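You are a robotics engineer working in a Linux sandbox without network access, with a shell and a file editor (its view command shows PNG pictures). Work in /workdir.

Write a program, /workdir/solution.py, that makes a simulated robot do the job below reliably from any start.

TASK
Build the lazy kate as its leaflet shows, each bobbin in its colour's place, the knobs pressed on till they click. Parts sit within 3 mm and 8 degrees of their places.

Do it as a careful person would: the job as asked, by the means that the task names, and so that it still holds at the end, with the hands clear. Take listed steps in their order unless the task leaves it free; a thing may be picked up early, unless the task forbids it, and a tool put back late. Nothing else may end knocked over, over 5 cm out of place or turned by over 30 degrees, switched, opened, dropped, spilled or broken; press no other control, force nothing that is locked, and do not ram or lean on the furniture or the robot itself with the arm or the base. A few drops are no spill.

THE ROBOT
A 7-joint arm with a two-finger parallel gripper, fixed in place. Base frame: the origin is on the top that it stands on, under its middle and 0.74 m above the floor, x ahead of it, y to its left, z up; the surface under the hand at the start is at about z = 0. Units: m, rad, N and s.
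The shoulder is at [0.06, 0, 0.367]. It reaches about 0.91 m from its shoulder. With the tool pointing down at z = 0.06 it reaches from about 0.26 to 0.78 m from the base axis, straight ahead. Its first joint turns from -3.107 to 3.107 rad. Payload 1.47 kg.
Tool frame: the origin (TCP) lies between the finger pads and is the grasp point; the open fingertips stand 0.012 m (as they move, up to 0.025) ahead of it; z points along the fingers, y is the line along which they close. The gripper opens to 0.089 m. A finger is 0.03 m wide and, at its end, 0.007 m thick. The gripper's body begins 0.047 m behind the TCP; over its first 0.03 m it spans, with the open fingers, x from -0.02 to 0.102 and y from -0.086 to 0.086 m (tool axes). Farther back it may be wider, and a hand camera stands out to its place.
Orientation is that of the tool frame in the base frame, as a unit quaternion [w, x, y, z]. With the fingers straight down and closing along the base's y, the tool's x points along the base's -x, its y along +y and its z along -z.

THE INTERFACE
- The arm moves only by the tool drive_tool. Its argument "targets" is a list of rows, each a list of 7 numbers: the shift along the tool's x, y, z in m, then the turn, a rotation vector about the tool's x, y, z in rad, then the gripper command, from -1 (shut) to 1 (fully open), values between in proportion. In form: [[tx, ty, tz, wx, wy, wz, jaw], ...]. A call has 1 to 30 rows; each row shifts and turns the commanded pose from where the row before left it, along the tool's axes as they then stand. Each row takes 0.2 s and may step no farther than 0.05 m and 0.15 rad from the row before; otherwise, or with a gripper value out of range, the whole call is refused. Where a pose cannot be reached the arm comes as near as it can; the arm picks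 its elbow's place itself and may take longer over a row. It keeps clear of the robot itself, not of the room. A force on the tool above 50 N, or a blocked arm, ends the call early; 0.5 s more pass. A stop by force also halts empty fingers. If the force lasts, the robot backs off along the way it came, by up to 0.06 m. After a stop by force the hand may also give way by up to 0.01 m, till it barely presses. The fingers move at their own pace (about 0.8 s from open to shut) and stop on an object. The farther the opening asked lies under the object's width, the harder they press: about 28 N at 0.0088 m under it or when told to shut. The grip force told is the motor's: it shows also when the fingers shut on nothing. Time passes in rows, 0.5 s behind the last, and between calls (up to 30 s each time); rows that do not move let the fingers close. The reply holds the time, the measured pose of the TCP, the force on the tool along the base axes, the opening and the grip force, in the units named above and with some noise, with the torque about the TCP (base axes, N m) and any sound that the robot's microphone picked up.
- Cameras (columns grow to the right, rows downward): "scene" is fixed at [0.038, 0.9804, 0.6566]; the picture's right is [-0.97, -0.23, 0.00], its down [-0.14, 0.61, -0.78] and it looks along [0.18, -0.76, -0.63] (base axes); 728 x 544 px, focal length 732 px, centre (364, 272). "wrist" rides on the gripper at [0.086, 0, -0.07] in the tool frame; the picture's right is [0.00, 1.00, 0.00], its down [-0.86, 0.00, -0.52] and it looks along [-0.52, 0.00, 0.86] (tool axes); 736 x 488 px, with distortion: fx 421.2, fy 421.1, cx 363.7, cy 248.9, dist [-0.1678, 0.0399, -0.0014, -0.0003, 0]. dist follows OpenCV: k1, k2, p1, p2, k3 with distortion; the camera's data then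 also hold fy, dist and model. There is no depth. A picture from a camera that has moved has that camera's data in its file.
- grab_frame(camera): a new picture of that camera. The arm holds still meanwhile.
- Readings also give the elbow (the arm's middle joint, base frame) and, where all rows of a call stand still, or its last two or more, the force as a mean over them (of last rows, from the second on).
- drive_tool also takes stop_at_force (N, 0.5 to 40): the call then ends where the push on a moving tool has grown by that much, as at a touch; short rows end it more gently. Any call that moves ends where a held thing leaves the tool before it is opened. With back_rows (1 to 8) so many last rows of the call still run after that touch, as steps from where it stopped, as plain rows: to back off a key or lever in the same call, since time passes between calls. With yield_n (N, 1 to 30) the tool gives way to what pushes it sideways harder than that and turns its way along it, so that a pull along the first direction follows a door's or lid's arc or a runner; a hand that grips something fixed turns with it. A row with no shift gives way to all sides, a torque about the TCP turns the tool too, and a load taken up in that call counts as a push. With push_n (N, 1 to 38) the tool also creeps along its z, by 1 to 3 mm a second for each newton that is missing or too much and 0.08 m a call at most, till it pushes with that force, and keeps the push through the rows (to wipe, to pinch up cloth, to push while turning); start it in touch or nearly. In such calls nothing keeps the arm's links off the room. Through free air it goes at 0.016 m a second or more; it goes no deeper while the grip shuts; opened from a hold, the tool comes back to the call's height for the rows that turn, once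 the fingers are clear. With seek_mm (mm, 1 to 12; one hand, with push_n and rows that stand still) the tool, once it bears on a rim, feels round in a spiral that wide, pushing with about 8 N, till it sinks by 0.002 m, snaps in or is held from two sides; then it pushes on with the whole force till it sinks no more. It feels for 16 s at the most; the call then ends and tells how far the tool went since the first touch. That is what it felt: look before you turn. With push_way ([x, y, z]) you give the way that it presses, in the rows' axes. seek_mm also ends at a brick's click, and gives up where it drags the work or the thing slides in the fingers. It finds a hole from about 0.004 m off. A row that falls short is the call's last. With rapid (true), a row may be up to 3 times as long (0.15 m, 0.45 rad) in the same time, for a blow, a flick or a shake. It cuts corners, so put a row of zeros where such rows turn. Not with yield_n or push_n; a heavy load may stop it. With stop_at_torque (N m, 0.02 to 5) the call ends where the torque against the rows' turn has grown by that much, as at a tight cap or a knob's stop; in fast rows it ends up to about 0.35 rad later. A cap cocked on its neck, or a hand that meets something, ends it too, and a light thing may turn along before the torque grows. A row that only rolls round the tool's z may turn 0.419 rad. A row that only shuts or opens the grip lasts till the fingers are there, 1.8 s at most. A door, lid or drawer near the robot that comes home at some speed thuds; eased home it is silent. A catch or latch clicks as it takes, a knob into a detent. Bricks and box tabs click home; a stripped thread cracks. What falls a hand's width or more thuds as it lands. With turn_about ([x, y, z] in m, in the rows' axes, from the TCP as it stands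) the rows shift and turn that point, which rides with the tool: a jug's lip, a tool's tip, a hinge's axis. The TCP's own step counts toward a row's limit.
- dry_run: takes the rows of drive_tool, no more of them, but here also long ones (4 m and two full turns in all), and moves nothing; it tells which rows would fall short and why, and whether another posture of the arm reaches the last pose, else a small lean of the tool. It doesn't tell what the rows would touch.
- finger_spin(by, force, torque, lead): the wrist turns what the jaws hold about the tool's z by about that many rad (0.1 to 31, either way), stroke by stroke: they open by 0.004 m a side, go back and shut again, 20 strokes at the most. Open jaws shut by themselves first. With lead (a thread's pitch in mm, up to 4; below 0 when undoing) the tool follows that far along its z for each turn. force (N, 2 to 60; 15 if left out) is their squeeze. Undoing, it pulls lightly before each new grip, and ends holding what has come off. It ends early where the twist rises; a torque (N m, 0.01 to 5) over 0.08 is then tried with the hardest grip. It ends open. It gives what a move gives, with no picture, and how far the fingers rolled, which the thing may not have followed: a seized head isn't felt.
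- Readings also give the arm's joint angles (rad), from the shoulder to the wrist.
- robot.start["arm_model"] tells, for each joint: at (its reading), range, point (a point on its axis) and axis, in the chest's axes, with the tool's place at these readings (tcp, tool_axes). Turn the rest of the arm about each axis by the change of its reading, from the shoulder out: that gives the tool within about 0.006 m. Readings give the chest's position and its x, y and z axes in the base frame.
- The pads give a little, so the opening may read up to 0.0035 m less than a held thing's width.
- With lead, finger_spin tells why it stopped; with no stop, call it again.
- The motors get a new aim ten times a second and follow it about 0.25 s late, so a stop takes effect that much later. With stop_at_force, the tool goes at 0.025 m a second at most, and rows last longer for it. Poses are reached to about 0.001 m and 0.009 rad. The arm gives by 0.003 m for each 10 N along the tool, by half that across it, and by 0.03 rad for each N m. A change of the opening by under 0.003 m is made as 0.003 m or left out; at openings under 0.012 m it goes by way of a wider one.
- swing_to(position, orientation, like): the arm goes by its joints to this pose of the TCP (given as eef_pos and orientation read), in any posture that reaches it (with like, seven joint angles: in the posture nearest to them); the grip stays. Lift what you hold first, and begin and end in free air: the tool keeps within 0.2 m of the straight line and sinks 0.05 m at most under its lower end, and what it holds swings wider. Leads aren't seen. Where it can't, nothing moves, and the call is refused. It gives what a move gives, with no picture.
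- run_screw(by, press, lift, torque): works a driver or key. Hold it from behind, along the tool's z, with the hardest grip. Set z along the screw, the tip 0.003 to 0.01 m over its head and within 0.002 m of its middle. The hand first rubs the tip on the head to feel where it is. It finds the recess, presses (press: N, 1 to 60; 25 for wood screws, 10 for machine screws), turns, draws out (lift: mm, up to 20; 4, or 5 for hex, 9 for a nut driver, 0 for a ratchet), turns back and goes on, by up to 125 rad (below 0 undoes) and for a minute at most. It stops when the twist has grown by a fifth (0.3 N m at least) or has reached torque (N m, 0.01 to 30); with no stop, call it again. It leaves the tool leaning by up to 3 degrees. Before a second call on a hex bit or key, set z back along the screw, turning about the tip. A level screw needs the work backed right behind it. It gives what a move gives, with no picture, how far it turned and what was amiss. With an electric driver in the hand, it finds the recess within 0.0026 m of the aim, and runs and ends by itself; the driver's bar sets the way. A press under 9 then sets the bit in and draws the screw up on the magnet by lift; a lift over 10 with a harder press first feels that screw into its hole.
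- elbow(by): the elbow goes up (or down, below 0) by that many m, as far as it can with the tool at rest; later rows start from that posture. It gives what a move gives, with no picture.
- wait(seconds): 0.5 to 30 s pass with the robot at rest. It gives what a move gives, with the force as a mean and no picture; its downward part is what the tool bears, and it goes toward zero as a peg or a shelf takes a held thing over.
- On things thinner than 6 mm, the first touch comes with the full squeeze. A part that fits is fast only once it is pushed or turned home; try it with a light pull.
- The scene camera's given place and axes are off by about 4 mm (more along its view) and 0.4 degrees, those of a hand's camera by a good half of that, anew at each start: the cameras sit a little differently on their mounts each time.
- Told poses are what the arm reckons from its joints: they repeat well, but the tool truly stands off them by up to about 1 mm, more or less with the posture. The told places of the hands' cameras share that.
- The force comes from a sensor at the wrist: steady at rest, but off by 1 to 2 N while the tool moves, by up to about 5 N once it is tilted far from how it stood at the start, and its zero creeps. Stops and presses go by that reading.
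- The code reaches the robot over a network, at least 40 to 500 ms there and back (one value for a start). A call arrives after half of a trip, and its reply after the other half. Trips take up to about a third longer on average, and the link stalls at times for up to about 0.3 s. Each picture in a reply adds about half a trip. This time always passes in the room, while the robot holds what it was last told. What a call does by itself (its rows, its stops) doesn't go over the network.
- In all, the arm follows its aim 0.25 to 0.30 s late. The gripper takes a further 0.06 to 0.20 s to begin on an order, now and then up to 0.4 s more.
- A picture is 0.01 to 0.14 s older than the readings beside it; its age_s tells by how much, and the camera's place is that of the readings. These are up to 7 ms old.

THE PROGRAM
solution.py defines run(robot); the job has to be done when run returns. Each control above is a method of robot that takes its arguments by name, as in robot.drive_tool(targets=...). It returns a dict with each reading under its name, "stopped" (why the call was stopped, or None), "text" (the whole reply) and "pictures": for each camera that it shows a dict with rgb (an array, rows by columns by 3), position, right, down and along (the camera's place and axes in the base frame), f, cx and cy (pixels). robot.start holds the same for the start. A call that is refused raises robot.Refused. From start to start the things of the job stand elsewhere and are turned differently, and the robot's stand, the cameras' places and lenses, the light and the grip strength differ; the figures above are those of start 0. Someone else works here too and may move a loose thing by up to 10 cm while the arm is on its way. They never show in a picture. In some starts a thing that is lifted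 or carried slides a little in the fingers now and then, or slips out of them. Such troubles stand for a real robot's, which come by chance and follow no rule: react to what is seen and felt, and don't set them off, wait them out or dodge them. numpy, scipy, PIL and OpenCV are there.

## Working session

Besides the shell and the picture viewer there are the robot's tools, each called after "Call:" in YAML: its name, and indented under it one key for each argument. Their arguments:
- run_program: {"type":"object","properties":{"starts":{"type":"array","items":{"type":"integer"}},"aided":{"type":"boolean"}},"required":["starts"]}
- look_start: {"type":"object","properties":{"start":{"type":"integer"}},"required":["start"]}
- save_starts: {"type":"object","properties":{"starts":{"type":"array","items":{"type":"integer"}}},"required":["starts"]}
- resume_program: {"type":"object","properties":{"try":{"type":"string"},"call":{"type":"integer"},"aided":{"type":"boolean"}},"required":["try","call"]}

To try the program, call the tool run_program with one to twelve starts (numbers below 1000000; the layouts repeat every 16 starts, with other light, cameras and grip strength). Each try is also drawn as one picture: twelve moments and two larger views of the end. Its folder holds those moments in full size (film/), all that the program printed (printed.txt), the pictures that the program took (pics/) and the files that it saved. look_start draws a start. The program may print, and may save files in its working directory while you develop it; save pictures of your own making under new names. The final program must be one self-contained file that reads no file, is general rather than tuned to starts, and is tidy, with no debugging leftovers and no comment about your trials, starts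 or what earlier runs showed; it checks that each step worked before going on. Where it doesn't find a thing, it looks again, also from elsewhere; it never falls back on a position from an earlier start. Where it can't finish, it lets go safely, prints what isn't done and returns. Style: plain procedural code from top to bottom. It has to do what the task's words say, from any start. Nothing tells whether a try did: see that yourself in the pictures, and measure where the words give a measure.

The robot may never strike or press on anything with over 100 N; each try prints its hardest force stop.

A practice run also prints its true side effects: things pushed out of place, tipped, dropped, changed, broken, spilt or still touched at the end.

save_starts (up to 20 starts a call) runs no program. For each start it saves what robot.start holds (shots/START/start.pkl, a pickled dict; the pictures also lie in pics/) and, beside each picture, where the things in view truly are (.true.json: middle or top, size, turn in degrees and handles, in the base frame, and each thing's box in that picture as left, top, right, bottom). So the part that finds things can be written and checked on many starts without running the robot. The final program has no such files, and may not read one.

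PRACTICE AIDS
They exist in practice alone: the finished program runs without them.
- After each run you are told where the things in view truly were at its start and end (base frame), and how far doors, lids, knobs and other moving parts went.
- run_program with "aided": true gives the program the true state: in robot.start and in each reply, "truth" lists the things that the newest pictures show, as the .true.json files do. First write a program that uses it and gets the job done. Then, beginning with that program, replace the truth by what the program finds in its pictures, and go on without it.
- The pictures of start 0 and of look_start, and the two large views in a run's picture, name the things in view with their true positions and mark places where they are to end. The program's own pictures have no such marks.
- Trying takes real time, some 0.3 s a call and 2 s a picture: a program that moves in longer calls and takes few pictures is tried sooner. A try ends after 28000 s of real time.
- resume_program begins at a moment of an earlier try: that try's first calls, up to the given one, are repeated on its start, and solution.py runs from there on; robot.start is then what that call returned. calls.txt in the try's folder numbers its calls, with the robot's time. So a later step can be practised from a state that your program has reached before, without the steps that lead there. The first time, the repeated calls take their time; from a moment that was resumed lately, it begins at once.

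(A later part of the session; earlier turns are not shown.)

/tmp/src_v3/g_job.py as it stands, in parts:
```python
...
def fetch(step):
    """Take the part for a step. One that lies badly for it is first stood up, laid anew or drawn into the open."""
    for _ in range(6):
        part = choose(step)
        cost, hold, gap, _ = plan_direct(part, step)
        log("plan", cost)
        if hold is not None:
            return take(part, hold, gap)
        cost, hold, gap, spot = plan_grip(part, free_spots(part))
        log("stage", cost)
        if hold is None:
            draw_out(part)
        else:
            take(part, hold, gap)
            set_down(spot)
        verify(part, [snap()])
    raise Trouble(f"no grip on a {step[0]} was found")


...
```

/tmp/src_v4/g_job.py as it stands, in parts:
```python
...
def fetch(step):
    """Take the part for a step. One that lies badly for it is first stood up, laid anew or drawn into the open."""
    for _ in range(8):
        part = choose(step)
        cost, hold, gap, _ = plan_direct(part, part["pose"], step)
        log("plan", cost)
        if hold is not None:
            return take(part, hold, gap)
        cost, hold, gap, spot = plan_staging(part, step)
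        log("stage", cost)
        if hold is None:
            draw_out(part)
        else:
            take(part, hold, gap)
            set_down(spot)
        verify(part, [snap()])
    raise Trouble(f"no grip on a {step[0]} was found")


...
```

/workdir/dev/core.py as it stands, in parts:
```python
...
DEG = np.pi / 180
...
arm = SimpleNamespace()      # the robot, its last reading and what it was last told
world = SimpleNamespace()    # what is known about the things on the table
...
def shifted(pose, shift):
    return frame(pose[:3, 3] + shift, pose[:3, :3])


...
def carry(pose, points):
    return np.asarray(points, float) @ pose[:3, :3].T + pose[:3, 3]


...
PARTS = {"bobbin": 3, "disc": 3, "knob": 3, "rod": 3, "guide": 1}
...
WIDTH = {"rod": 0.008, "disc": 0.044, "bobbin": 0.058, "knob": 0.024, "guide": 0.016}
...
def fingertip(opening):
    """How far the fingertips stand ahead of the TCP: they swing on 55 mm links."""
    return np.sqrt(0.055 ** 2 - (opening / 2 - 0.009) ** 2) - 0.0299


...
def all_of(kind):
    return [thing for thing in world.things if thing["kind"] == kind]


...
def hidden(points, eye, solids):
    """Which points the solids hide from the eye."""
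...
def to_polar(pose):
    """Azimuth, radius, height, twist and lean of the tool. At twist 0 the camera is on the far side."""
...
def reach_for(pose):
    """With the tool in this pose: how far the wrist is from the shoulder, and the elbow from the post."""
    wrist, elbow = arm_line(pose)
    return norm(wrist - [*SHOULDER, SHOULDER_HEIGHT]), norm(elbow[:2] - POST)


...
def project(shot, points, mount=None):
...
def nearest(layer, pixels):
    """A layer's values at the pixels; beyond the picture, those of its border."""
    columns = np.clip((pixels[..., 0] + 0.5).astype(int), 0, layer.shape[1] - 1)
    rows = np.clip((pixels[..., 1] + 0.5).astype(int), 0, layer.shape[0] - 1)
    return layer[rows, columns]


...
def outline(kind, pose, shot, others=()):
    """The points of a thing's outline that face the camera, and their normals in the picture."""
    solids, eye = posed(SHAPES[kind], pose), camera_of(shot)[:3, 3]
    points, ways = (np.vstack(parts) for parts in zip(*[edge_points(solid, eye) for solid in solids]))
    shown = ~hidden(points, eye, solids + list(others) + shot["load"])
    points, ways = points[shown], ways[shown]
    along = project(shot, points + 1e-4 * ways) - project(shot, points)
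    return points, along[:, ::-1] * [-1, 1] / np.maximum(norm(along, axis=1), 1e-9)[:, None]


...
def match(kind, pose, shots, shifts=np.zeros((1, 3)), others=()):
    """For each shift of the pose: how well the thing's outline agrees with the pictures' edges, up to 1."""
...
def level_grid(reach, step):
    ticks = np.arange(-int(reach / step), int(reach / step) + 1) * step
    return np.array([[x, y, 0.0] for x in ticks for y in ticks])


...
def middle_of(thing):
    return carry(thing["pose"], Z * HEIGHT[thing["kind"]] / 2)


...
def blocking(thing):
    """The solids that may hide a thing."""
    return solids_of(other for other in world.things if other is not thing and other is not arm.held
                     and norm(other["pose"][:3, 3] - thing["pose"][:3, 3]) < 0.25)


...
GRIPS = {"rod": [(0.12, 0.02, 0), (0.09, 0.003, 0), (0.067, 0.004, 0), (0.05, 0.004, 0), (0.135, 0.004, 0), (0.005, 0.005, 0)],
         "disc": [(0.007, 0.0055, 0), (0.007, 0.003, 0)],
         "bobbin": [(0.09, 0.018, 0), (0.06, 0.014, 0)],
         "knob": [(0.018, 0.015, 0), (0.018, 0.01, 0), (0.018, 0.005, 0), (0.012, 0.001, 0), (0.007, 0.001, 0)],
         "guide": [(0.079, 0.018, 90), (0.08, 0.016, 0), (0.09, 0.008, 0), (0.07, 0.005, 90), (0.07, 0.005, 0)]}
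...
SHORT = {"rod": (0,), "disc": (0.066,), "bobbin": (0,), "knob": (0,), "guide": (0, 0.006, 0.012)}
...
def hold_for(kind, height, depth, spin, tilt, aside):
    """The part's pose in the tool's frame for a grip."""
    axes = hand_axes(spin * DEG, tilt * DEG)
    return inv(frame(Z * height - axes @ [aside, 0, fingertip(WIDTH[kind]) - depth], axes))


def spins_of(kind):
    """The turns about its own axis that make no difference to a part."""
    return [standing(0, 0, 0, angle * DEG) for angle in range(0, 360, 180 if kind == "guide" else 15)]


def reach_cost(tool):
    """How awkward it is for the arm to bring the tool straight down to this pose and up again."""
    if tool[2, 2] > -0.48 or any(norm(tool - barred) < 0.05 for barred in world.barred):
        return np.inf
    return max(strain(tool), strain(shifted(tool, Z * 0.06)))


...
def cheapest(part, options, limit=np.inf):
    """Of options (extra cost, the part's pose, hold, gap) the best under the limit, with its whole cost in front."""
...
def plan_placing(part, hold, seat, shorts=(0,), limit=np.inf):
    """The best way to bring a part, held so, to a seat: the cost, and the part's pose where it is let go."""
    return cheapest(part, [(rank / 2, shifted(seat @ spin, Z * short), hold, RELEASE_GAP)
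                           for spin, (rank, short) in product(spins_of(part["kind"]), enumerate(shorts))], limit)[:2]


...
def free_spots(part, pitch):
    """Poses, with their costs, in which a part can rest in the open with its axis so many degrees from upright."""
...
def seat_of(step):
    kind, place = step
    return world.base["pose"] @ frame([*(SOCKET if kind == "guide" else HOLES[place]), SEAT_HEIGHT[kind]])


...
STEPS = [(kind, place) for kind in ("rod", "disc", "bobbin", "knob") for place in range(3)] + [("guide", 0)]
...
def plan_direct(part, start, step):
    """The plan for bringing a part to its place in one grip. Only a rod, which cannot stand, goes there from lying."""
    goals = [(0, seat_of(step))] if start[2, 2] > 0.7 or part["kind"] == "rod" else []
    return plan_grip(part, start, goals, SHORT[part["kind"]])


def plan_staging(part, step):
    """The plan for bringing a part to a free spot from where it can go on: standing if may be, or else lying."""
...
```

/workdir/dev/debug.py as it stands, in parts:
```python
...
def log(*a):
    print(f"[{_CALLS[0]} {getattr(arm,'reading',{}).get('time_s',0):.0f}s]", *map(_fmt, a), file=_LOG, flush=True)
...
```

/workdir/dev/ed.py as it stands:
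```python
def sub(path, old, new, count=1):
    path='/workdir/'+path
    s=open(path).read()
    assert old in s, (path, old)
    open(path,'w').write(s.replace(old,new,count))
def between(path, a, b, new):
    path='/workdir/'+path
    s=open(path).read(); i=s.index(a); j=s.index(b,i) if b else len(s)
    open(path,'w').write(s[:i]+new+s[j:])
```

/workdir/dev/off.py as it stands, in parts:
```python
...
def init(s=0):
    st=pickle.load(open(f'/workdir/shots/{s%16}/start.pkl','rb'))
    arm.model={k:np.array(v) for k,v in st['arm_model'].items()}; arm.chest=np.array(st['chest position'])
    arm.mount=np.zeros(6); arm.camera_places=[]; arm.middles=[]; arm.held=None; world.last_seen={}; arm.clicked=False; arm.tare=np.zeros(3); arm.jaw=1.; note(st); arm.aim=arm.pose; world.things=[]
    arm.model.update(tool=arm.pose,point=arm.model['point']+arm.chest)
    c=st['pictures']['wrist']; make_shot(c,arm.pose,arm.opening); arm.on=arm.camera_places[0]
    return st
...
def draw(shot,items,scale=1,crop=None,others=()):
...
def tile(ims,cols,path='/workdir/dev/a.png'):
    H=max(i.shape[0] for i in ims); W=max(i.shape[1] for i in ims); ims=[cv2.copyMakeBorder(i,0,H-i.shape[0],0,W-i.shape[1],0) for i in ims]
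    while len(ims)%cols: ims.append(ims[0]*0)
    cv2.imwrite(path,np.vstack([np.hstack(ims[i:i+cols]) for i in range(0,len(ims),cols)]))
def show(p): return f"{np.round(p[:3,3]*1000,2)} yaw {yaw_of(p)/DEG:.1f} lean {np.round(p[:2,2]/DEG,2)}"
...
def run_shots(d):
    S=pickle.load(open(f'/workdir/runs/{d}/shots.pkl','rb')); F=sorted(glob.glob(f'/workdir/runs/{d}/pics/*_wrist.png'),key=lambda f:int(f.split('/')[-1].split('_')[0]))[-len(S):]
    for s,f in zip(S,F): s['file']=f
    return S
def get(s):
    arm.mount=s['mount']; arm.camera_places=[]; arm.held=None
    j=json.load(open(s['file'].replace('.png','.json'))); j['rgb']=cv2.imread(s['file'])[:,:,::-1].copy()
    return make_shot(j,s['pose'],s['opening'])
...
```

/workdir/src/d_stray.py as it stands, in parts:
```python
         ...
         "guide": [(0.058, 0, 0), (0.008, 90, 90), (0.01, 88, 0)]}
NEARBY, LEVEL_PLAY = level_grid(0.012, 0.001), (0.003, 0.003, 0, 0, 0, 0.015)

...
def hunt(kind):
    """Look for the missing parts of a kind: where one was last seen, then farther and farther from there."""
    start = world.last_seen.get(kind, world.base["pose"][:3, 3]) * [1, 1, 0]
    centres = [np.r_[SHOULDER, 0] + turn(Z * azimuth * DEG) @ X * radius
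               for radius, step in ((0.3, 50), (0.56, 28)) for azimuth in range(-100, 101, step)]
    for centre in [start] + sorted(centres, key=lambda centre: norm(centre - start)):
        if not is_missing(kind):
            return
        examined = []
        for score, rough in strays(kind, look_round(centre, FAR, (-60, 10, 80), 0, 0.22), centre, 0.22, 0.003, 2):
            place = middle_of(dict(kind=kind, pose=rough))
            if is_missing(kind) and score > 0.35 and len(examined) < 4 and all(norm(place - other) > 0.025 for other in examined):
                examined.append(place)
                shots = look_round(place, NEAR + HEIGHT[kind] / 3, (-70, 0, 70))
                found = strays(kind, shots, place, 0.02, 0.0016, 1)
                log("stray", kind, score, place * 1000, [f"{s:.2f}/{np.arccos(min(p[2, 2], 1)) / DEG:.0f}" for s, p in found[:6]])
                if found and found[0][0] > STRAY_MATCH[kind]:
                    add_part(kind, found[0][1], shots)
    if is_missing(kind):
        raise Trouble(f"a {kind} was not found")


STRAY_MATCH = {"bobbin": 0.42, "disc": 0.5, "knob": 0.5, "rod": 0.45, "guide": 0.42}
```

Call:
run_program:
  starts: [76,77,70,71,57,83,69,61]
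  aided: true

```text
start 76: the program ran to its end; ended at 803 s after 389 calls; force stops 0; side effects: none; picture: runs/024_start76/film.png
truly, at the start (base frame, m): kate base middle [0.292, 0.313, 0.017], turned -95.0 degrees; bobbin rod middle [0.383, 0.077, 0.087], turned -89.0 degrees; leather brake disc middle [0.303, 0.078, 0.01], turned -89.0 degrees; plying bobbin middle [0.305, 0.554, 0.056], turned 56.0 degrees; bobbin rod middle [0.384, 0.007, 0.087], turned -89.0 degrees; leather brake disc middle [0.304, 0.006, 0.01], turned -89.0 degrees; plying bobbin middle [0.284, 0.664, 0.056], turned 167.0 degrees; bobbin rod middle [0.385, -0.063, 0.087], turned -89.0 degrees; leather brake disc middle [0.305, -0.066, 0.01], turned -89.0 degrees; plying bobbin middle [0.198, 0.655, 0.056], turned 93.0 degrees; yarn guide middle [0.367, 0.675, 0.068], turned -90.0 degrees; rod knob middle [0.244, 0.044, 0.019], turned 98.0 degrees; rod knob middle [0.24, 0.003, 0.019], turned 78.0 degrees; rod knob middle [0.209, -0.047, 0.019], turned 27.0 degrees; lazy kate leaflet middle [0.547, 0.31, 0.133], turned -90.0 degrees; lazy kate tray middle [0.304, 0.006, 0.016], turned -89.0 degrees
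truly, at the end (base frame, m): kate base middle [0.292, 0.313, 0.017], turned -95.0 degrees; plying bobbin middle [0.319, 0.405, 0.1], turned 50.0 degrees; plying bobbin middle [0.31, 0.311, 0.1], turned 162.0 degrees; plying bobbin middle [0.301, 0.216, 0.1], turned 57.0 degrees; yarn guide middle [0.249, 0.317, 0.072], turned -95.0 degrees; rod knob middle [0.319, 0.406, 0.167], turned 92.0 degrees; rod knob middle [0.31, 0.311, 0.167], turned 132.0 degrees; rod knob middle [0.301, 0.217, 0.167], turned 82.0 degrees; lazy kate leaflet middle [0.547, 0.31, 0.133], turned -90.0 degrees
The lazy kate is built.

start 77: the program ran to its end; ended at 2182 s after 859 calls; force stops 0; side effects: none; picture: runs/024_start77/film.png
truly, at the start (base frame, m): kate base middle [0.479, 0.08, 0.017], turned -138.0 degrees; bobbin rod middle [0.381, -0.131, 0.087], turned -136.0 degrees; leather brake disc middle [0.353, -0.087, 0.01], turned -124.0 degrees; plying bobbin middle [0.698, 0.191, 0.056], turned -67.0 degrees; bobbin rod middle [0.331, -0.18, 0.087], turned -136.0 degrees; leather brake disc middle [0.287, -0.149, 0.01], turned 128.0 degrees; plying bobbin middle [0.723, 0.359, 0.056], turned -135.0 degrees; bobbin rod middle [0.28, -0.228, 0.087], turned -136.0 degrees; leather brake disc middle [0.223, -0.172, 0.01], turned -136.0 degrees; plying bobbin middle [0.66, 0.302, 0.056], turned -101.0 degrees; yarn guide middle [0.812, 0.28, 0.068], turned -135.0 degrees; rod knob middle [0.161, -0.138, 0.019], turned -175.0 degrees; rod knob middle [0.236, -0.065, 0.019], turned 55.0 degrees; rod knob middle [0.197, -0.093, 0.019], turned -166.0 degrees
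truly, at the end (base frame, m): kate base middle [0.479, 0.08, 0.017], turned -138.0 degrees; plying bobbin middle [0.561, 0.131, 0.1], turned -67.0 degrees; leather brake disc middle [0.561, 0.13, 0.046], turned 174.0 degrees; plying bobbin middle [0.491, 0.066, 0.1], turned -152.0 degrees; plying bobbin middle [0.42, 0.003, 0.1], turned -143.0 degrees; yarn guide middle [0.812, 0.28, 0.068], turned -135.0 degrees; rod knob middle [0.421, 0.002, 0.167], turned -148.0 degrees; rod knob middle [0.561, 0.13, 0.167], turned 68.0 degrees; rod knob middle [0.491, 0.066, 0.167], turned -133.0 degrees; lazy kate tray middle [0.275, -0.122, 0.016], turned -136.0 degrees
Trouble: a disc is not where it was.
Trouble: a bobbin slipped out of the fingers.
Trouble: the hand met something on its way to a guide.
Trouble: a guide is not where it was.
Trouble: a guide is not where it was.
Trouble: the hand met something on its way to a guide.
Trouble: the hand met something on its way to a guide.
Trouble: a guide is not where it was.
Trouble: the hand met something on its way to a guide.
Not done: guide.

start 70: the program ran to its end; ended at 707 s after 376 calls; force stops 0; side effects: none; picture: runs/024_start70/film.png
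truly, at the start (base frame, m): kate base middle [0.282, 0.002, 0.017], turned -83.0 degrees; bobbin rod middle [0.344, -0.22, 0.087], turned -90.0 degrees; leather brake disc middle [0.295, -0.203, 0.01], turned 14.0 degrees; plying bobbin middle [0.384, 0.341, 0.056], turned -174.0 degrees; bobbin rod middle [0.345, -0.29, 0.087], turned -90.0 degrees; leather brake disc middle [0.275, -0.282, 0.01], turned -169.0 degrees; plying bobbin middle [0.301, 0.39, 0.056], turned -104.0 degrees; bobbin rod middle [0.345, -0.36, 0.087], turned -90.0 degrees; leather brake disc middle [0.265, -0.362, 0.01], turned -90.0 degrees; plying bobbin middle [0.224, 0.298, 0.056], turned -151.0 degrees; yarn guide middle [0.389, 0.423, 0.068], turned -92.0 degrees; rod knob middle [0.21, -0.239, 0.019], turned -72.0 degrees; rod knob middle [0.186, -0.31, 0.019], turned 38.0 degrees; rod knob middle [0.186, -0.37, 0.019], turned -123.0 degrees; lazy kate leaflet middle [0.547, -0.001, 0.133], turned -88.0 degrees; lazy kate tray middle [0.265, -0.29, 0.016], turned -90.0 degrees
truly, at the end (base frame, m): kate base middle [0.282, 0.002, 0.017], turned -83.0 degrees; plying bobbin middle [0.288, 0.098, 0.1], turned 161.0 degrees; plying bobbin middle [0.299, 0.004, 0.1], turned -157.0 degrees; plying bobbin middle [0.311, -0.089, 0.1], turned 127.0 degrees; yarn guide middle [0.239, -0.003, 0.072], turned -83.0 degrees; rod knob middle [0.288, 0.099, 0.167], turned 9.0 degrees; rod knob middle [0.3, 0.004, 0.167], turned 120.0 degrees; rod knob middle [0.312, -0.09, 0.167], turned -55.0 degrees; lazy kate leaflet middle [0.547, -0.001, 0.133], turned -88.0 degrees
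The lazy kate is built.

start 71: the program ran to its end; ended at 916 s after 469 calls; force stops 0; side effects: none; picture: runs/024_start71/film.png
truly, at the start (base frame, m): kate base middle [0.225, 0.109, 0.017], turned -94.0 degrees; bobbin rod middle [0.322, -0.155, 0.087], turned -93.0 degrees; leather brake disc middle [0.242, -0.148, 0.01], turned -93.0 degrees; plying bobbin middle [0.285, 0.403, 0.056], turned 93.0 degrees; bobbin rod middle [0.317, -0.224, 0.087], turned -93.0 degrees; leather brake disc middle [0.238, -0.22, 0.01], turned -93.0 degrees; plying bobbin middle [0.265, 0.486, 0.056], turned -43.0 degrees; bobbin rod middle [0.313, -0.294, 0.087], turned -93.0 degrees; leather brake disc middle [0.233, -0.292, 0.01], turned -93.0 degrees; plying bobbin middle [0.18, 0.363, 0.056], turned -90.0 degrees; yarn guide middle [0.326, 0.475, 0.068], turned -90.0 degrees; rod knob middle [0.394, -0.236, 0.013], turned 112.0 degrees; lazy kate tray middle [0.25, 0.413, 0.015], turned -90.0 degrees
truly, at the end (base frame, m): kate base middle [0.225, 0.109, 0.017], turned -94.0 degrees; leather brake disc middle [0.236, 0.014, 0.046], turned -3.0 degrees; plying bobbin middle [0.249, 0.202, 0.1], turned 74.0 degrees; leather brake disc middle [0.25, 0.203, 0.046], turned 0.0 degrees; plying bobbin middle [0.242, 0.107, 0.1], turned -62.0 degrees; leather brake disc middle [0.243, 0.108, 0.046], turned 20.0 degrees; plying bobbin middle [0.236, 0.013, 0.1], turned -154.0 degrees; yarn guide middle [0.182, 0.112, 0.072], turned -94.0 degrees; rod knob middle [0.25, 0.203, 0.167], turned 43.0 degrees; rod knob middle [0.243, 0.108, 0.167], turned 153.0 degrees; rod knob middle [0.236, 0.013, 0.167], turned -104.0 degrees; lazy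 kate leaflet middle [0.498, 0.118, 0.133], turned -89.0 degrees; lazy kate tray middle [0.25, 0.413, 0.015], turned -90.0 degrees
Trouble: a guide cannot be brought to its place in this grip.
Trouble: a guide cannot be brought to its place in this grip.
The lazy kate is built.

start 57: the program ran to its end; ended at 799 s after 390 calls; force stops 0; side effects: none; picture: runs/024_start57/film.png
truly, at the start (base frame, m): kate base middle [0.426, 0.027, 0.017], turned -139.0 degrees; bobbin rod middle [0.321, -0.218, 0.087], turned -139.0 degrees; leather brake disc middle [0.27, -0.156, 0.01], turned -139.0 degrees; plying bobbin middle [0.598, 0.156, 0.056], turned 55.0 degrees; bobbin rod middle [0.268, -0.264, 0.087], turned -139.0 degrees; leather brake disc middle [0.211, -0.189, 0.01], turned -18.0 degrees; plying bobbin middle [0.661, 0.275, 0.056], turned 139.0 degrees; bobbin rod middle [0.215, -0.31, 0.087], turned -139.0 degrees; leather brake disc middle [0.181, -0.272, 0.01], turned -116.0 degrees; plying bobbin middle [0.549, 0.25, 0.056], turned -136.0 degrees; yarn guide middle [0.73, 0.224, 0.068], turned -136.0 degrees; rod knob middle [0.148, -0.144, 0.019], turned -175.0 degrees; rod knob middle [0.081, -0.244, 0.013], turned 118.0 degrees; rod knob middle [0.079, -0.18, 0.019], turned -6.0 degrees; lazy kate leaflet middle [0.638, -0.114, 0.133], turned -136.0 degrees; lazy kate tray middle [0.633, 0.235, 0.015], turned -136.0 degrees
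truly, at the end (base frame, m): kate base middle [0.426, 0.027, 0.017], turned -139.0 degrees; plying bobbin middle [0.509, 0.076, 0.1], turned 54.0 degrees; plying bobbin middle [0.438, 0.014, 0.1], turned 105.0 degrees; plying bobbin middle [0.366, -0.049, 0.1], turned -169.0 degrees; yarn guide middle [0.398, 0.059, 0.072], turned -139.0 degrees; rod knob middle [0.438, 0.013, 0.167], turned -132.0 degrees; rod knob middle [0.51, 0.075, 0.167], turned -93.0 degrees; rod knob middle [0.366, -0.05, 0.167], turned 80.0 degrees; lazy kate leaflet middle [0.638, -0.114, 0.133], turned -136.0 degrees
The lazy kate is built.

start 83: the program ran to its end; ended at 691 s after 378 calls; force stops 0; side effects: none; picture: runs/024_start83/film.png
truly, at the start (base frame, m): kate base middle [0.277, 0.2, 0.017], turned -91.0 degrees; bobbin rod middle [0.376, -0.06, 0.087], turned -103.0 degrees; leather brake disc middle [0.299, -0.04, 0.01], turned -103.0 degrees; plying bobbin middle [0.36, 0.453, 0.056], turned -75.0 degrees; bobbin rod middle [0.36, -0.128, 0.087], turned -103.0 degrees; leather brake disc middle [0.181, -0.145, 0.01], turned -180.0 degrees; plying bobbin middle [0.259, 0.602, 0.056], turned 49.0 degrees; bobbin rod middle [0.343, -0.196, 0.087], turned -103.0 degrees; leather brake disc middle [0.258, -0.157, 0.01], turned -134.0 degrees; plying bobbin middle [0.259, 0.483, 0.056], turned -31.0 degrees; yarn guide middle [0.365, 0.586, 0.068], turned -88.0 degrees; rod knob middle [0.235, -0.067, 0.019], turned 103.0 degrees; rod knob middle [0.189, -0.221, 0.013], turned 100.0 degrees; rod knob middle [0.182, -0.088, 0.019], turned 100.0 degrees; lazy kate leaflet middle [0.547, 0.21, 0.133], turned -90.0 degrees; lazy kate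 tray middle [0.282, -0.11, 0.016], turned -103.0 degrees
truly, at the end (base frame, m): kate base middle [0.277, 0.2, 0.017], turned -91.0 degrees; plying bobbin middle [0.297, 0.294, 0.1], turned -91.0 degrees; plying bobbin middle [0.295, 0.199, 0.1], turned 18.0 degrees; plying bobbin middle [0.292, 0.104, 0.1], turned -77.0 degrees; yarn guide middle [0.234, 0.2, 0.072], turned -91.0 degrees; rod knob middle [0.297, 0.294, 0.167], turned 162.0 degrees; rod knob middle [0.295, 0.199, 0.167], turned -110.0 degrees; rod knob middle [0.293, 0.104, 0.167], turned 158.0 degrees; lazy kate leaflet middle [0.547, 0.21, 0.133], turned -90.0 degrees
The lazy kate is built.

start 69: the program ran to its end; ended at 784 s after 452 calls; force stops 0; side effects: none; picture: runs/024_start69/film.png
truly, at the start (base frame, m): kate base middle [0.289, 0.021, 0.017], turned -87.0 degrees; bobbin rod middle [0.382, -0.22, 0.087], turned -90.0 degrees; leather brake disc middle [0.302, -0.218, 0.01], turned -90.0 degrees; plying bobbin middle [0.383, 0.253, 0.056], turned -86.0 degrees; bobbin rod middle [0.382, -0.29, 0.087], turned -90.0 degrees; leather brake disc middle [0.302, -0.29, 0.01], turned -90.0 degrees; plying bobbin middle [0.261, 0.389, 0.056], turned -177.0 degrees; bobbin rod middle [0.382, -0.36, 0.087], turned -90.0 degrees; leather brake disc middle [0.302, -0.362, 0.01], turned -90.0 degrees; plying bobbin middle [0.243, 0.229, 0.056], turned 9.0 degrees; yarn guide middle [0.377, 0.372, 0.068], turned -90.0 degrees; rod knob middle [0.227, -0.225, 0.019], turned -90.0 degrees; rod knob middle [0.209, -0.31, 0.019], turned -119.0 degrees; lazy kate leaflet middle [0.553, 0.052, 0.133], turned -90.0 degrees; lazy kate tray middle [0.302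, 0.31, 0.015], turned -90.0 degrees
truly, at the end (base frame, m): kate base middle [0.289, 0.02, 0.017], turned -87.0 degrees; plying bobbin middle [0.301, 0.117, 0.1], turned -97.0 degrees; plying bobbin middle [0.306, 0.022, 0.1], turned 127.0 degrees; plying bobbin middle [0.312, -0.073, 0.1], turned -48.0 degrees; yarn guide middle [0.246, 0.018, 0.072], turned -87.0 degrees; rod knob middle [0.301, 0.117, 0.167], turned -12.0 degrees; rod knob middle [0.307, 0.022, 0.167], turned -100.0 degrees; rod knob middle [0.313, -0.073, 0.167], turned -62.0 degrees; lazy kate leaflet middle [0.553, 0.052, 0.133], turned -90.0 degrees
Trouble: a guide cannot be brought to its place in this grip.
Trouble: a guide cannot be brought to its place in this grip.
The lazy kate is built.

start 61: the program ran to its end; ended at 841 s after 431 calls; force stops 0; side effects: none; picture: runs/024_start61/film.png
truly, at the start (base frame, m): kate base middle [0.479, 0.08, 0.017], turned -138.0 degrees; bobbin rod middle [0.381, -0.131, 0.087], turned -136.0 degrees; leather brake disc middle [0.353, -0.087, 0.01], turned -124.0 degrees; plying bobbin middle [0.698, 0.191, 0.056], turned -67.0 degrees; bobbin rod middle [0.331, -0.18, 0.087], turned -136.0 degrees; leather brake disc middle [0.287, -0.149, 0.01], turned 128.0 degrees; plying bobbin middle [0.723, 0.359, 0.056], turned -135.0 degrees; bobbin rod middle [0.28, -0.228, 0.087], turned -136.0 degrees; leather brake disc middle [0.223, -0.172, 0.01], turned -136.0 degrees; plying bobbin middle [0.66, 0.302, 0.056], turned -101.0 degrees; yarn guide middle [0.812, 0.28, 0.068], turned -135.0 degrees; rod knob middle [0.161, -0.138, 0.019], turned -175.0 degrees; rod knob middle [0.236, -0.065, 0.019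], turned 55.0 degrees; rod knob middle [0.197, -0.093, 0.019], turned -166.0 degrees
truly, at the end (base frame, m): kate base middle [0.479, 0.08, 0.017], turned -138.0 degrees; plying bobbin middle [0.561, 0.131, 0.1], turned -70.0 degrees; plying bobbin middle [0.491, 0.067, 0.1], turned -152.0 degrees; plying bobbin middle [0.42, 0.002, 0.1], turned -134.0 degrees; yarn guide middle [0.45, 0.111, 0.072], turned 42.0 degrees; rod knob middle [0.421, 0.002, 0.167], turned -148.0 degrees; rod knob middle [0.561, 0.13, 0.167], turned 69.0 degrees; rod knob middle [0.491, 0.067, 0.167], turned -124.0 degrees; lazy kate leaflet middle [0.696, -0.085, 0.133], turned -134.0 degrees
Trouble: a disc slipped out of the fingers.
The lazy kate is built.
```

```bash
cd /workdir; python3 - <<'E'
import sys; sys.path.insert(0,'dev')
from ed import *
sub('src/d_stray.py','''

STRAY_MATCH = {"bobbin": 0.42, "disc": 0.5, "knob": 0.5, "rod": 0.45, "guide": 0.42}
''','')
sub('src/d_stray.py','''NEARBY, LEVEL_PLAY =''','''STRAY_MATCH = {"bobbin": 0.42, "disc": 0.5, "knob": 0.5, "rod": 0.52, "guide": 0.48}
NEARBY, LEVEL_PLAY =''')
sub('src/d_stray.py','score > 0.3'+'5 and len(examined)','score > 0.3 and len(examined)')
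sub('src/g_job.py','for _ in range(8):','for _ in range(6):')
E
python3 dev/build.py debug; python3 dev/stats.py 024; for r in 77 71 69; do awk '/STEP \(.guide/{f=1} f' runs/024_start$r/log.txt | grep -v "settle\|locate \(tray\|base\)\|refused" | cut -c1-200 | sed -n 1,44p; echo; done
```

```text
024_start57 k0=4 k1=2 | 
024_start61 r1=2 g0=2 | d2:a disc slipped out of the fingers
024_start69 r0=3 k1=2 k2=2 g0=5 | g0:a guide cannot be brought to its place; g0:a guide cannot be brought to its place
024_start70 k0=2 k1=2 g0=2 | 
024_start71 r0=2 k0=3 g0=2 | g0:a guide cannot be brought to its place; g0:a guide cannot be brought to its place
024_start76 g0=7 | 
024_start77 r1=3 k0=4 g0=0 | d0:a disc is not where it was; b2:a bobbin slipped out of the fingers; g0:the hand met something on its way to a; g0:a guide is not where it was; g0:a guide is not where it was; g0:the hand met something on its way to a; g0:the hand met something on its way to a; g0:a guide is not where it was; g0:the hand met something on its way to a
024_start83  | 
[523 1317s] STEP ('guide', 0)
[523 1317s] plan inf
[523 1317s] stage inf
[530 1334s] locate guide 0.19 [11.82, -5.1, 0.0]
[537 1345s] locate guide 0.22 [12.36, -1.57, 0.0]
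[549 1396s] stray guide 0.59 [538.25, -420.99, 10.0] [0.39/89 0.39/89 0.36/90 0.34/91 0.33/91 0.32/88]
[555 1435s] stray guide 0.58 [482.07, -473.86, 10.0] [0.38/21 0.36/91 0.34/88 0.33/90 0.32/87 0.27/10]
[561 1474s] stray guide 0.55 [552.99, -410.45, 39.27] [0.41/86 0.38/10 0.38/94 0.36/91 0.34/90 0.34/89]
[568 1516s] stray guide 0.54 [692.53, -265.79, 10.0] [0.54/79 0.51/79 0.46/101 0.46/99 0.45/88 0.45/101]
[568 1516s] plan inf
[568 1516s] stage 4.11
[571 1550s] locate guide 0.54 [-7.25, -9.51, 0.0]
[573 1552s] TROUBLE the hand met something on its way to a guide
[595 1589s] locate guide 0.00 [-12.0, -12.0, 0.0]
[603 1606s] locate guide 0.27 [-4.88, -1.49, 0.0]
[603 1606s] STEP ('guide', 0)
[615 1654s] stray guide 0.65 [584.69, -392.53, 75.4] [0.57/90 0.48/90 0.45/91 0.45/93 0.44/87 0.41/89]
[615 1654s] plan inf
[615 1654s] stage inf
[621 1694s] locate guide 0.41 [5.51, -12.14, 0.0]
[621 1694s] plan inf
[621 1694s] stage 9.49
[625 1702s] locate guide 0.39 [10.33, -12.04, 0.0]
[625 1702s] TROUBLE a guide is not where it was
[646 1737s] locate guide 0.00 [-12.0, -12.0, 0.0]
[652 1747s] locate guide 0.56 [12.54, -12.26, 0.0]
[652 1747s] STEP ('guide', 0)
[652 1747s] plan inf
[652 1747s] stage inf
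[659 1761s] locate guide 0.40 [7.21, -10.55, 0.0]
[665 1772s] locate guide 0.23 [9.63, -10.37, 0.0]
[677 1824s] stray guide 0.65 [495.38, -472.67, 44.93] [0.40/82 0.40/96 0.40/88 0.39/91 0.35/11 0.34/90]
[683 1862s] stray guide 0.59 [574.03, -393.52, 46.8] [0.51/90 0.44/91 0.42/89 0.42/32 0.40/90 0.38/12]
[683 1862s] plan inf
[683 1862s] stage inf
[688 1902s] locate guide 0.42 [4.98, -10.83, 0.0]
[688 1902s] plan inf
[688 1902s] stage 11.54
[692 1909s] locate guide 0.37 [12.94, -12.94, 0.0]
[692 1909s] TROUBLE a guide is not where it was
[713 1944s] locate guide 0.00 [-12.0, -12.0, 0.0]
[719 1954s] locate guide 0.54 [12.69, -12.7, 0.0]
[719 1954s] STEP ('guide', 0)
[719 1954s] plan inf

[340 600s] STEP ('guide', 0)
[340 600s] plan 9.98
[343 619s] locate guide 0.89 [-0.08, 0.5, 0.0]
[349 630s] TROUBLE a guide cannot be brought to its place in this grip
[370 670s] STEP ('guide', 0)
[370 670s] TROUBLE a guide cannot be brought to its place in this grip
[396 727s] locate guide 0.02 [-1.28, -9.48, 0.0]
[403 741s] locate guide 0.11 [1.65, -12.27, 0.0]
[403 741s] STEP ('guide', 0)
[415 792s] stray guide 0.53 [209.63, 327.71, 20.3] [0.61/85 0.61/85 0.61/85 0.49/86 0.48/84 0.48/84]
[415 792s] plan inf
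[415 792s] stage 13.50
[417 828s] locate guide 0.77 [0.64, 0.74, 0.0]
[431 851s] locate guide 0.88 [-0.26, -1.38, 0.0]
[431 851s] plan 9.81
[434 866s] locate guide 0.87 [0.76, 0.47, 0.0]
[446 884s] hold 0.49 [ 0.   0.4 -0.2] 0.0 0.47 [ 0.2  0.5 -0.8] -0.4
[448 888s]   aim [0.0, 0.0, 0.0]
[451 893s] probe False [0.01, 1.31, -1.34]
[453 894s] hold -0.04 [-1. -2.  0.] 0.0 -0.04 [-1. -2.  0.] 0.0
[453 894s]   aim [0.0, 0.0, 0.0]
[456 899s] probe True [-0.15, 0.6, -7.78]
[456 899s] down [-0.15, 0.6, 12.22]
[459 902s] locate guide 0.83 [-0.04, 0.26, 0.08]
[463 912s] locate bobbin 0.86 [-0.91, 0.26, 0.06]
[463 912s] locate bobbin 0.81 [-0.72, -0.19, 0.04]
[463 912s] locate bobbin 0.78 [-0.05, 0.39, -0.3]
[463 912s] locate knob 0.94 [-0.17, 0.43, -0.11]
[463 912s] locate knob 0.94 [-0.15, 0.3, -0.39]
[463 912s] locate knob 0.89 [0.05, 0.15, -0.74]
[463 912s] locate guide 0.67 [-0.54, 0.01, -0.81]

[334 571s] STEP ('guide', 0)
[334 571s] plan 5.21
[337 579s] locate guide 0.83 [0.34, 0.25, 0.0]
[351 598s] hold 0.87 [-0.8  0.2 -0.1] 0.1 0.85 [-0.9  0.2  0.3] 0.4
[352 601s]   aim [0.0, 0.0, 0.0]
[355 606s] probe False [0.43, 0.14, -0.38]
[357 607s] hold -0.03 [ 1. -2.  0.] 0.0 -0.03 [ 1. -2.  0.] 0.0
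[357 607s]   aim [-0.5, -0.25, 0.0]
[360 611s] probe False [-0.39, -0.21, -0.26]
[362 612s] hold -0.04 [ 1.  -0.5 -0. ] -0.0 -0.04 [ 1.  -0.5 -0. ] -0.0
[362 612s]   aim [-0.5, 0.75, 0.0]
[365 616s] probe False [-0.0, 1.04, -0.63]
[367 616s] hold -0.05 [-3.5  1.  -0. ] 0.0 0.05 [-19.8   1.   -5.4] -7.0
[367 616s]   aim [0.25, -1.0, 0.0]
[370 620s] probe False [0.79, -1.14, 6.42]
[372 621s] hold 0.04 [-0.6 -0.8 -0. ] -0.0 0.04 [-0.6 -0.8 -0. ] -0.0
[373 623s] TROUBLE a guide cannot be brought to its place in this grip
[397 672s] STEP ('guide', 0)
[397 672s] TROUBLE a guide cannot be brought to its place in this grip
[423 733s] locate guide 0.66 [4.49, 10.94, 0.0]
[423 733s] STEP ('guide', 0)
[423 733s] plan 4.97
[426 743s] locate guide 0.82 [-0.67, -0.17, 0.0]
[438 760s] hold 0.85 [-2.6  0.2 -0.1] -0.0 0.86 [-2.8  0.2  0.4] 0.4
[440 766s]   aim [0.0, 0.0, 0.0]
[443 771s] probe True [-0.0, 0.01, -8.87]
[443 771s] down [-0.0, 0.01, 11.13]
[446 774s] locate guide 0.75 [-0.01, -0.09, -0.63]
[450 780s] locate bobbin 0.85 [-1.16, 0.68, 0.85]
[450 780s] locate bobbin 0.88 [-0.74, 0.28, 0.5]
[450 780s] locate bobbin 0.78 [-0.47, 0.07, 0.17]
[450 780s] locate knob 0.91 [-0.39, 0.42, 0.98]
[450 780s] locate knob 0.88 [-0.03, 0.26, 2.81]
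[450 780s] locate knob 0.91 [0.09, -0.02, -0.36]
[450 780s] locate guide 0.56 [-0.25, 0.26, -0.1]
```

```bash
cd /workdir; cat >> dev/off.py <<'E'
def restore(d,call):
    S=run_shots(d); s=[x for x in S if x['call']<=call][-1]
    world.things=[dict(t) for t in s['things']]; world.base=all_of('base')[0]; world.barred=[]; world.built={}; world.done=set(); arm.mount=s['mount']
    for step in STEPS:
        for p in all_of(step[0]):
            if norm((p['pose'] - seat_of(step))[:3, 3]) < 0.004: world.built[step] = p
    return s
def describe(part,plan,shorts=(0,)):
    cost,hold,gap,goal=plan
    if hold is None: return 'none'
    tool=part['pose']@inv(hold); c2,g2=plan_placing(part,hold,goal,shorts); t2=g2@inv(hold)
    return f"{cost:.1f} tilt {np.degrees(np.arctan2(-hold[0,2],-hold[2,2])):.0f} tip {(carry(inv(hold),[0,0,fingertip(WIDTH[part['kind']])]))[2]*1000:.0f} aside {hold[0,3]*1000:.0f} ring {abs(hold[1,0]):.0f} gap {gap*1000:.0f} | take tw {to_polar(tool)[3]/DEG:.0f} reach {np.round(reach_for(tool),3)} rc {reach_cost(tool):.1f} | put {c2:.1f} tw {to_polar(t2)[3]/DEG:.0f} reach {np.round(reach_for(t2),3)} rc {reach_cost(t2):.1f} at {np.round(g2[:3,3],3)}"
E
cat > dev/t36.py <<'E'
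from off import *
core.log=lambda *a:None
init(3); step=('guide',0)
for d,c in (('024_start77',523),('024_start61',375),('024_start71',340),('024_start69',334)):
    if '61' in d: c=int([l for l in open(f'/workdir/runs/{d}/log.txt') if "STEP ('guide" in l][0][1:].split()[0])
    restore(d,c); part=all_of('guide')[0]; print(d,show(part['pose']),'base',show(world.base['pose']))
    p=plan_direct(part,part['pose'],step); print(' direct',describe(part,p,SHORT['guide']))
    if p[1] is None:
        print(' spots',[np.round(s[:3,3],2).tolist() for _,s in free_spots(part,0)][::4])
        print(' stage',describe(part,plan_staging(part,step)))
        for grip in GRIPS['guide']:
            print('  ',grip,[(t,round(cheapest(part,[(0,part['pose'],hold_for('guide',*grip,t,0)@sp,.004) for sp in spins_of('guide')])[0],1),round(min(reach_for(shifted(part['pose']@inv(hold_for('guide',*grip,t,0)@sp),Z*.06))[0] for sp in spins_of('guide')),3)) for t in (20,30,38,45,52,60,-30,-38,-45,-52,-60)])
E
python3 dev/t36.py | sed 's/np.float64//g'
```

```text
024_start77 [ 649.69 -316.06   67.23] yaw 153.6 lean [-36.91 -43.12] base [477.79  80.54   0.  ] yaw -137.7 lean [0. 0.]
 direct none
 spots [[0.43, 0.22, 0.0], [0.43, -0.25, 0.0], [0.38, 0.18, 0.0], [0.3, 0.12, 0.0], [0.3, -0.08, 0.01], [0.48, -0.1, 0.0], [0.5, 0.28, 0.0], [0.52, -0.05, 0.0], [0.6, 0.02, 0.0], [0.28, -0.15, 0.01]]
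 stage none
   (0.079, 0.018, 90) [(20, inf, (0.545)), (30, inf, (0.505)), (38, inf, (0.478)), (45, inf, (0.459)), (52, inf, (0.444)), (60, inf, (0.434)), (-30, inf, (0.505)), (-38, inf, (0.478)), (-45, inf, (0.459)), (-52, inf, (0.444)), (-60, inf, (0.434))]
   (0.08, 0.016, 0) [(20, inf, (0.62)), (30, inf, (0.615)), (38, inf, (0.613)), (45, inf, (0.611)), (52, inf, (0.611)), (60, inf, (0.612)), (-30, inf, (0.615)), (-38, inf, (0.613)), (-45, inf, (0.611)), (-52, inf, (0.611)), (-60, inf, (0.612))]
   (0.09, 0.008, 0) [(20, inf, (0.624)), (30, inf, (0.619)), (38, inf, (0.616)), (45, inf, (0.614)), (52, inf, (0.614)), (60, inf, (0.614)), (-30, inf, (0.619)), (-38, inf, (0.616)), (-45, inf, (0.614)), (-52, inf, (0.614)), (-60, inf, (0.614))]
   (0.07, 0.005, 90) [(20, inf, (0.541)), (30, inf, (0.5)), (38, inf, (0.471)), (45, inf, (0.45)), (52, inf, (0.434)), (60, inf, (0.423)), (-30, inf, (0.5)), (-38, inf, (0.471)), (-45, inf, (0.45)), (-52, inf, (0.434)), (-60, inf, (0.423))]
   (0.07, 0.005, 0) [(20, inf, (0.62)), (30, inf, (0.615)), (38, inf, (0.613)), (45, inf, (0.612)), (52, inf, (0.612)), (60, inf, (0.613)), (-30, inf, (0.615)), (-38, inf, (0.613)), (-45, inf, (0.612)), (-52, inf, (0.612)), (-60, inf, (0.613))]
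024_start61 [811.45 279.89  10.  ] yaw 44.5 lean [0. 0.] base [477.93  80.11   0.  ] yaw -137.7 lean [0. 0.]
 direct none
 spots [[0.43, 0.22, 0.0], [0.43, -0.25, 0.0], [0.38, 0.18, 0.0], [0.3, 0.12, 0.0], [0.3, -0.08, 0.01], [0.48, -0.1, 0.0], [0.52, -0.05, 0.0], [0.5, 0.28, 0.0], [0.6, 0.02, 0.0], [0.28, -0.15, 0.01]]
 stage 5.6 tilt -38 tip 67 aside -49 ring 0 gap 9 | take tw -24 reach [0.608 0.447] rc 0.3 | put 0.0 tw 0 reach [0.249 0.338] rc 0.0 at [0.425 0.225 0.   ]
   (0.079, 0.018, 90) [(20, inf, (0.695)), (30, inf, (0.684)), (38, inf, (0.677)), (45, inf, (0.673)), (52, inf, (0.671)), (60, inf, (0.671)), (-30, inf, (0.684)), (-38, inf, (0.677)), (-45, inf, (0.673)), (-52, inf, (0.671)), (-60, inf, (0.671))]
   (0.08, 0.016, 0) [(20, inf, (0.65)), (30, inf, (0.619)), (38, inf, (0.599)), (45, inf, (0.586)), (52, inf, (0.576)), (60, inf, (0.57)), (-30, (2.5), (0.619)), (-38, (0.3), (0.599)), (-45, inf, (0.586)), (-52, inf, (0.576)), (-60, inf, (0.57))]
   (0.09, 0.008, 0) [(20, inf, (0.648)), (30, inf, (0.615)), (38, inf, (0.594)), (45, inf, (0.579)), (52, inf, (0.568)), (60, inf, (0.561)), (-30, (1.5), (0.615)), (-38, (0.1), (0.594)), (-45, (0.1), (0.579)), (-52, inf, (0.568)), (-60, inf, (0.561))]
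   (0.07, 0.005, 90) [(20, inf, (0.694)), (30, inf, (0.682)), (38, inf, (0.675)), (45, inf, (0.671)), (52, inf, (0.669)), (60, inf, (0.669)), (-30, inf, (0.682)), (-38, inf, (0.675)), (-45, inf, (0.671)), (-52, inf, (0.669)), (-60, inf, (0.669))]
   (0.07, 0.005, 0) [(20, inf, (0.647)), (30, inf, (0.615)), (38, inf, (0.594)), (45, inf, (0.579)), (52, inf, (0.569)), (60, inf, (0.562)), (-30, (1.7), (0.615)), (-38, (0.1), (0.594)), (-45, inf, (0.579)), (-52, inf, (0.569)), (-60, inf, (0.562))]
024_start71 [325.55 475.67  10.  ] yaw 89.6 lean [0. 0.] base [224.15 110.59   0.  ] yaw -94.3 lean [0. 0.]
 direct 10.0 tilt 15 tip 67 aside 24 ring 1 gap 9 | take tw 61 reach [0.503 0.288] rc 0.4 | put 5.5 tw 48 reach [0.14  0.225] rc 2.5 at [0.181 0.114 0.026]
024_start69 [375.19 373.04  10.  ] yaw 90.2 lean [0. 0.] base [287.63  21.52   0.  ] yaw -86.8 lean [0. 0.]
 direct 5.2 tilt 10 tip 65 aside 12 ring 1 gap 9 | take tw 49 reach [0.444 0.295] rc 0.2 | put 2.2 tw 3 reach [0.157 0.209] rc 0.0 at [0.245 0.019 0.026]
```

```bash
cd /workdir; grep -n "guide\|holder\|TROUBLE\|mount" runs/024_start77/log.txt | cut -c1-170 | sed -n 1,24p; python3 - <<'E'
import sys; sys.path.insert(0,'/workdir/dev')
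from off import *
S=run_shots('024_start77'); print([(s['call'],s['file'][-13:-10]) for s in S[:30]])
E
```

```text
19:[53 144s] mount [0.48, -2.32, 1.22, -0.22, 2.34, -2.03]
23:[53 144s]    holder [810.81, 280.15, 6.0] 44.80
24:[53 144s]    guide [810.81, 280.15, 10.0] 44.80
88:[136 265s] TROUBLE a disc is not where it was
102:[163 311s] locate guide 0.39 [-0.35, -0.32, 0.0]
103:[169 320s] locate guide 0.45 [-0.27, -0.15, 0.0]
177:[302 603s] TROUBLE a bobbin slipped out of the fingers
186:[329 652s] locate guide 0.34 [-0.5, -0.26, 0.0]
187:[335 659s] locate guide 0.39 [-0.39, -0.28, 0.0]
190:[359 787s] stray guide 0.43 [597.87, 181.62, 10.0] [0.30/88 0.29/88 0.29/90 0.25/90 0.22/88 0.22/70]
191:[365 823s] stray guide 0.41 [952.79, 478.59, 87.12] [0.38/95 0.34/7 0.33/85 0.29/13 0.27/0 0.23/0]
192:[371 859s] stray guide 0.36 [936.99, 465.04, 114.08] [0.37/95 0.35/98 0.33/96 0.31/84 0.30/85 0.29/82]
193:[389 977s] stray guide 0.39 [579.38, 200.83, 10.0] [0.29/88 0.22/90 0.17/18 0.13/10 0.13/0 0.09/0]
194:[404 1059s] stray guide 0.52 [629.7, -329.82, 10.0] [0.51/82 0.51/81 0.36/99 0.36/98 0.30/88 0.28/90]
267:[523 1317s] STEP ('guide', 0)
270:[530 1334s] locate guide 0.19 [11.82, -5.1, 0.0]
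271:[537 1345s] locate guide 0.22 [12.36, -1.57, 0.0]
272:[549 1396s] stray guide 0.59 [538.25, -420.99, 10.0] [0.39/89 0.39/89 0.36/90 0.34/91 0.33/91 0.32/88]
273:[555 1435s] stray guide 0.58 [482.07, -473.86, 10.0] [0.38/21 0.36/91 0.34/88 0.33/90 0.32/87 0.27/10]
274:[561 1474s] stray guide 0.55 [552.99, -410.45, 39.27] [0.41/86 0.38/10 0.38/94 0.36/91 0.34/90 0.34/89]
275:[568 1516s] stray guide 0.54 [692.53, -265.79, 10.0] [0.54/79 0.51/79 0.46/101 0.46/99 0.45/88 0.45/101]
278:[571 1550s] locate guide 0.54 [-7.25, -9.51, 0.0]
279:[573 1552s] TROUBLE the hand met something on its way to a guide
283:[595 1589s] locate guide 0.00 [-12.0, -12.0, 0.0]
[(3, '004'), (5, '006'), (7, '009'), (9, '011'), (11, '014'), (13, '016'), (15, '019'), (17, '021'), (19, '024'), (21, '026'), (23, '029'), (25, '031'), (27, '034'), (33, '054'), (35, '057'), (37, '059'), (39, '062'), (41, '064'), (43, '067'), (45, '069'), (47, '071'), (49, '074'), (51, '076'), (53, '079'), (56, '082'), (66, '094'), (68, '096'), (76, '105'), (79, '108'), (90, '121')]
```

```bash
cd /workdir; cat > dev/t37.py <<'E'
from off import *
core.log=lambda *a:print(*a)
init(3); d='024_start77'; S=run_shots(d); restore(d,329); g=all_of('guide')[0]
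T=[x for x in S if 329<x['call']<=335]; sh=[get(x) for x in T]; print([x['call'] for x in T])
for x in sh: print(norm(x['told'][:3,3]-middle_of(g)), match('guide',g['pose'],[x],others=blocking(g)))
tile([draw(x,[('guide',g['pose'])],scale=3,crop=480,others=blocking(g)) for x in sh],3)
E
python3 dev/t37.py
```

```text
[331, 333, 335]
0.20040821661135122 [0.25828305]
0.20035045800238432 [0.55026684]
0.20092112022169362 [0.39773278]
```

View /workdir/dev/a.png

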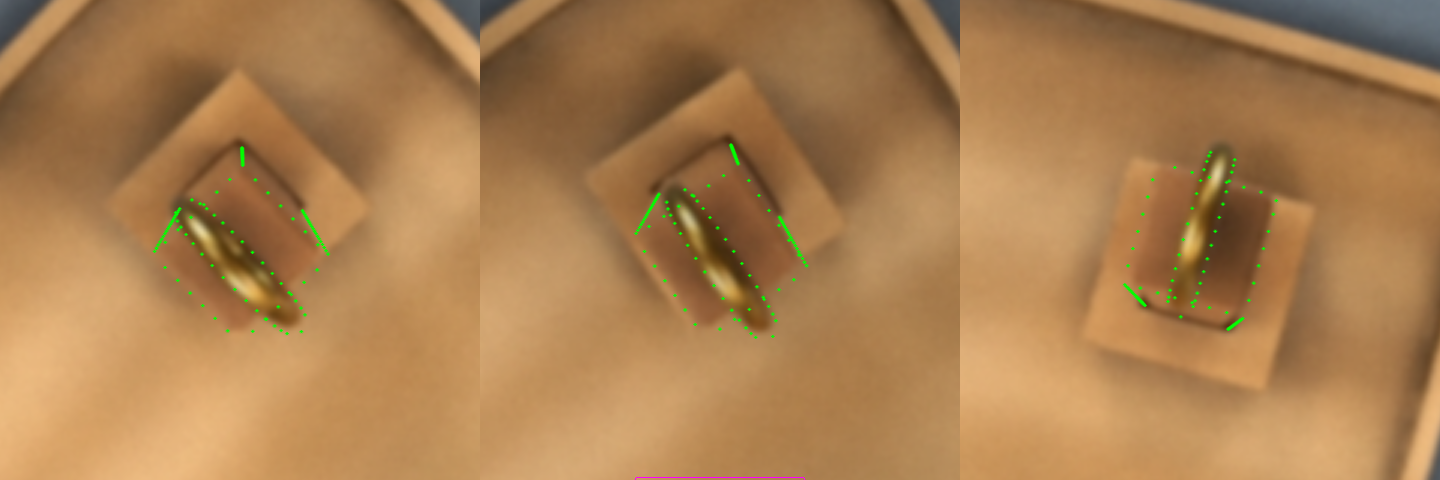

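```bash
cd /workdir; cp dev/core.py dev/core_old.py; python3 - <<'E'
import sys; sys.path.insert(0,'dev')
from ed import *
sub('src/c_vision.py','''    """The points of a thing's outline that face the camera, and their normals in the picture."""''','''    """The points of a thing's outline that face the camera, fewer on edges seen end on, and their normals in the picture."""''')
sub('src/c_vision.py','''    shown = ~hidden(points, eye, solids + list(others) + shot["load"])
''','''    breadth = np.minimum(2 * norm(np.cross(ways, points - eye), axis=1) / norm(points - eye, axis=1), 1)
    shown = (np.diff(np.floor(np.cumsum(breadth)), prepend=0) > 0) & ~hidden(points, eye, solids + list(others) + shot["load"])
''')
E
python3 dev/build.py debug; cat > dev/t38.py <<'E'
from off import *
import core_old, collections
core_old.arm=arm; core_old.world=world
init(3); R=collections.defaultdict(list); rng=np.random.default_rng(0)
for d in sys.argv[1:]:
    S=run_shots(d)
    for i,s in enumerate(S[24:-1],24):
        if s['held'] or S[i+1]['held'] and False: continue
        sh=get(s); world.things=S[i+1]['things']
        for t in world.things:
            if t['kind'] in PARTS and any(norm(t['pose']-u['pose'])<0.004 and u['kind']==t['kind'] for u in s['things']):
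                o=blocking(t); p,_=outline(t['kind'],t['pose'],sh); 
                if len(p)==0 or norm(middle_of(t)-sh['told'][:3,3])>0.4: continue
                q,_=outline(t['kind'],t['pose'],sh,o)
                if len(q)<0.6*len(p) or (nearest(sh['clear'],project(sh,q))>0).mean()<0.9: continue
                G=level_grid(.001,.0005); off=shifted(t['pose'],np.r_[rng.normal(size=2)*.04,0])
                R[t['kind']].append([core_old.match(t['kind'],t['pose'],[sh],G,o).max(),match(t['kind'],t['pose'],[sh],G,o).max(),core_old.match(t['kind'],off,[sh],G,o).max(),match(t['kind'],off,[sh],G,o).max()])
for k,v in R.items():
    v=np.array(v); print(k,len(v),'true p2/p10/p50 old',np.round(np.percentile(v[:,0],[2,10,50]),2),'new',np.round(np.percentile(v[:,1],[2,10,50]),2),'off p90/p97 old',np.round(np.percentile(v[:,2],[90,97]),2),'new',np.round(np.percentile(v[:,3],[90,97]),2))
E
python3 dev/t37.py | tail -3; python3 dev/t38.py 024_start61 024_start76 024_start70 024_start57 024_start83 024_start69
```

```text
0.20040821661135122 [0.40507549]
0.20035045800238432 [0.58874668]
0.20092112022169362 [0.45032531]
rod 75 true p2/p10/p50 old [0.63 0.67 0.74] new [0.63 0.66 0.74] off p90/p97 old [0.17 0.27] new [0.16 0.25]
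disc 139 true p2/p10/p50 old [0.82 0.84 0.9 ] new [0.82 0.84 0.9 ] off p90/p97 old [0.15 0.33] new [0.15 0.33]
knob 149 true p2/p10/p50 old [0.75 0.8  0.89] new [0.75 0.79 0.89] off p90/p97 old [0.19 0.52] new [0.19 0.49]
bobbin 118 true p2/p10/p50 old [0.69 0.72 0.79] new [0.69 0.72 0.79] off p90/p97 old [0.15 0.17] new [0.15 0.17]
guide 25 true p2/p10/p50 old [0.17 0.42 0.54] new [0.17 0.47 0.57] off p90/p97 old [0.15 0.21] new [0.15 0.2 ]
```

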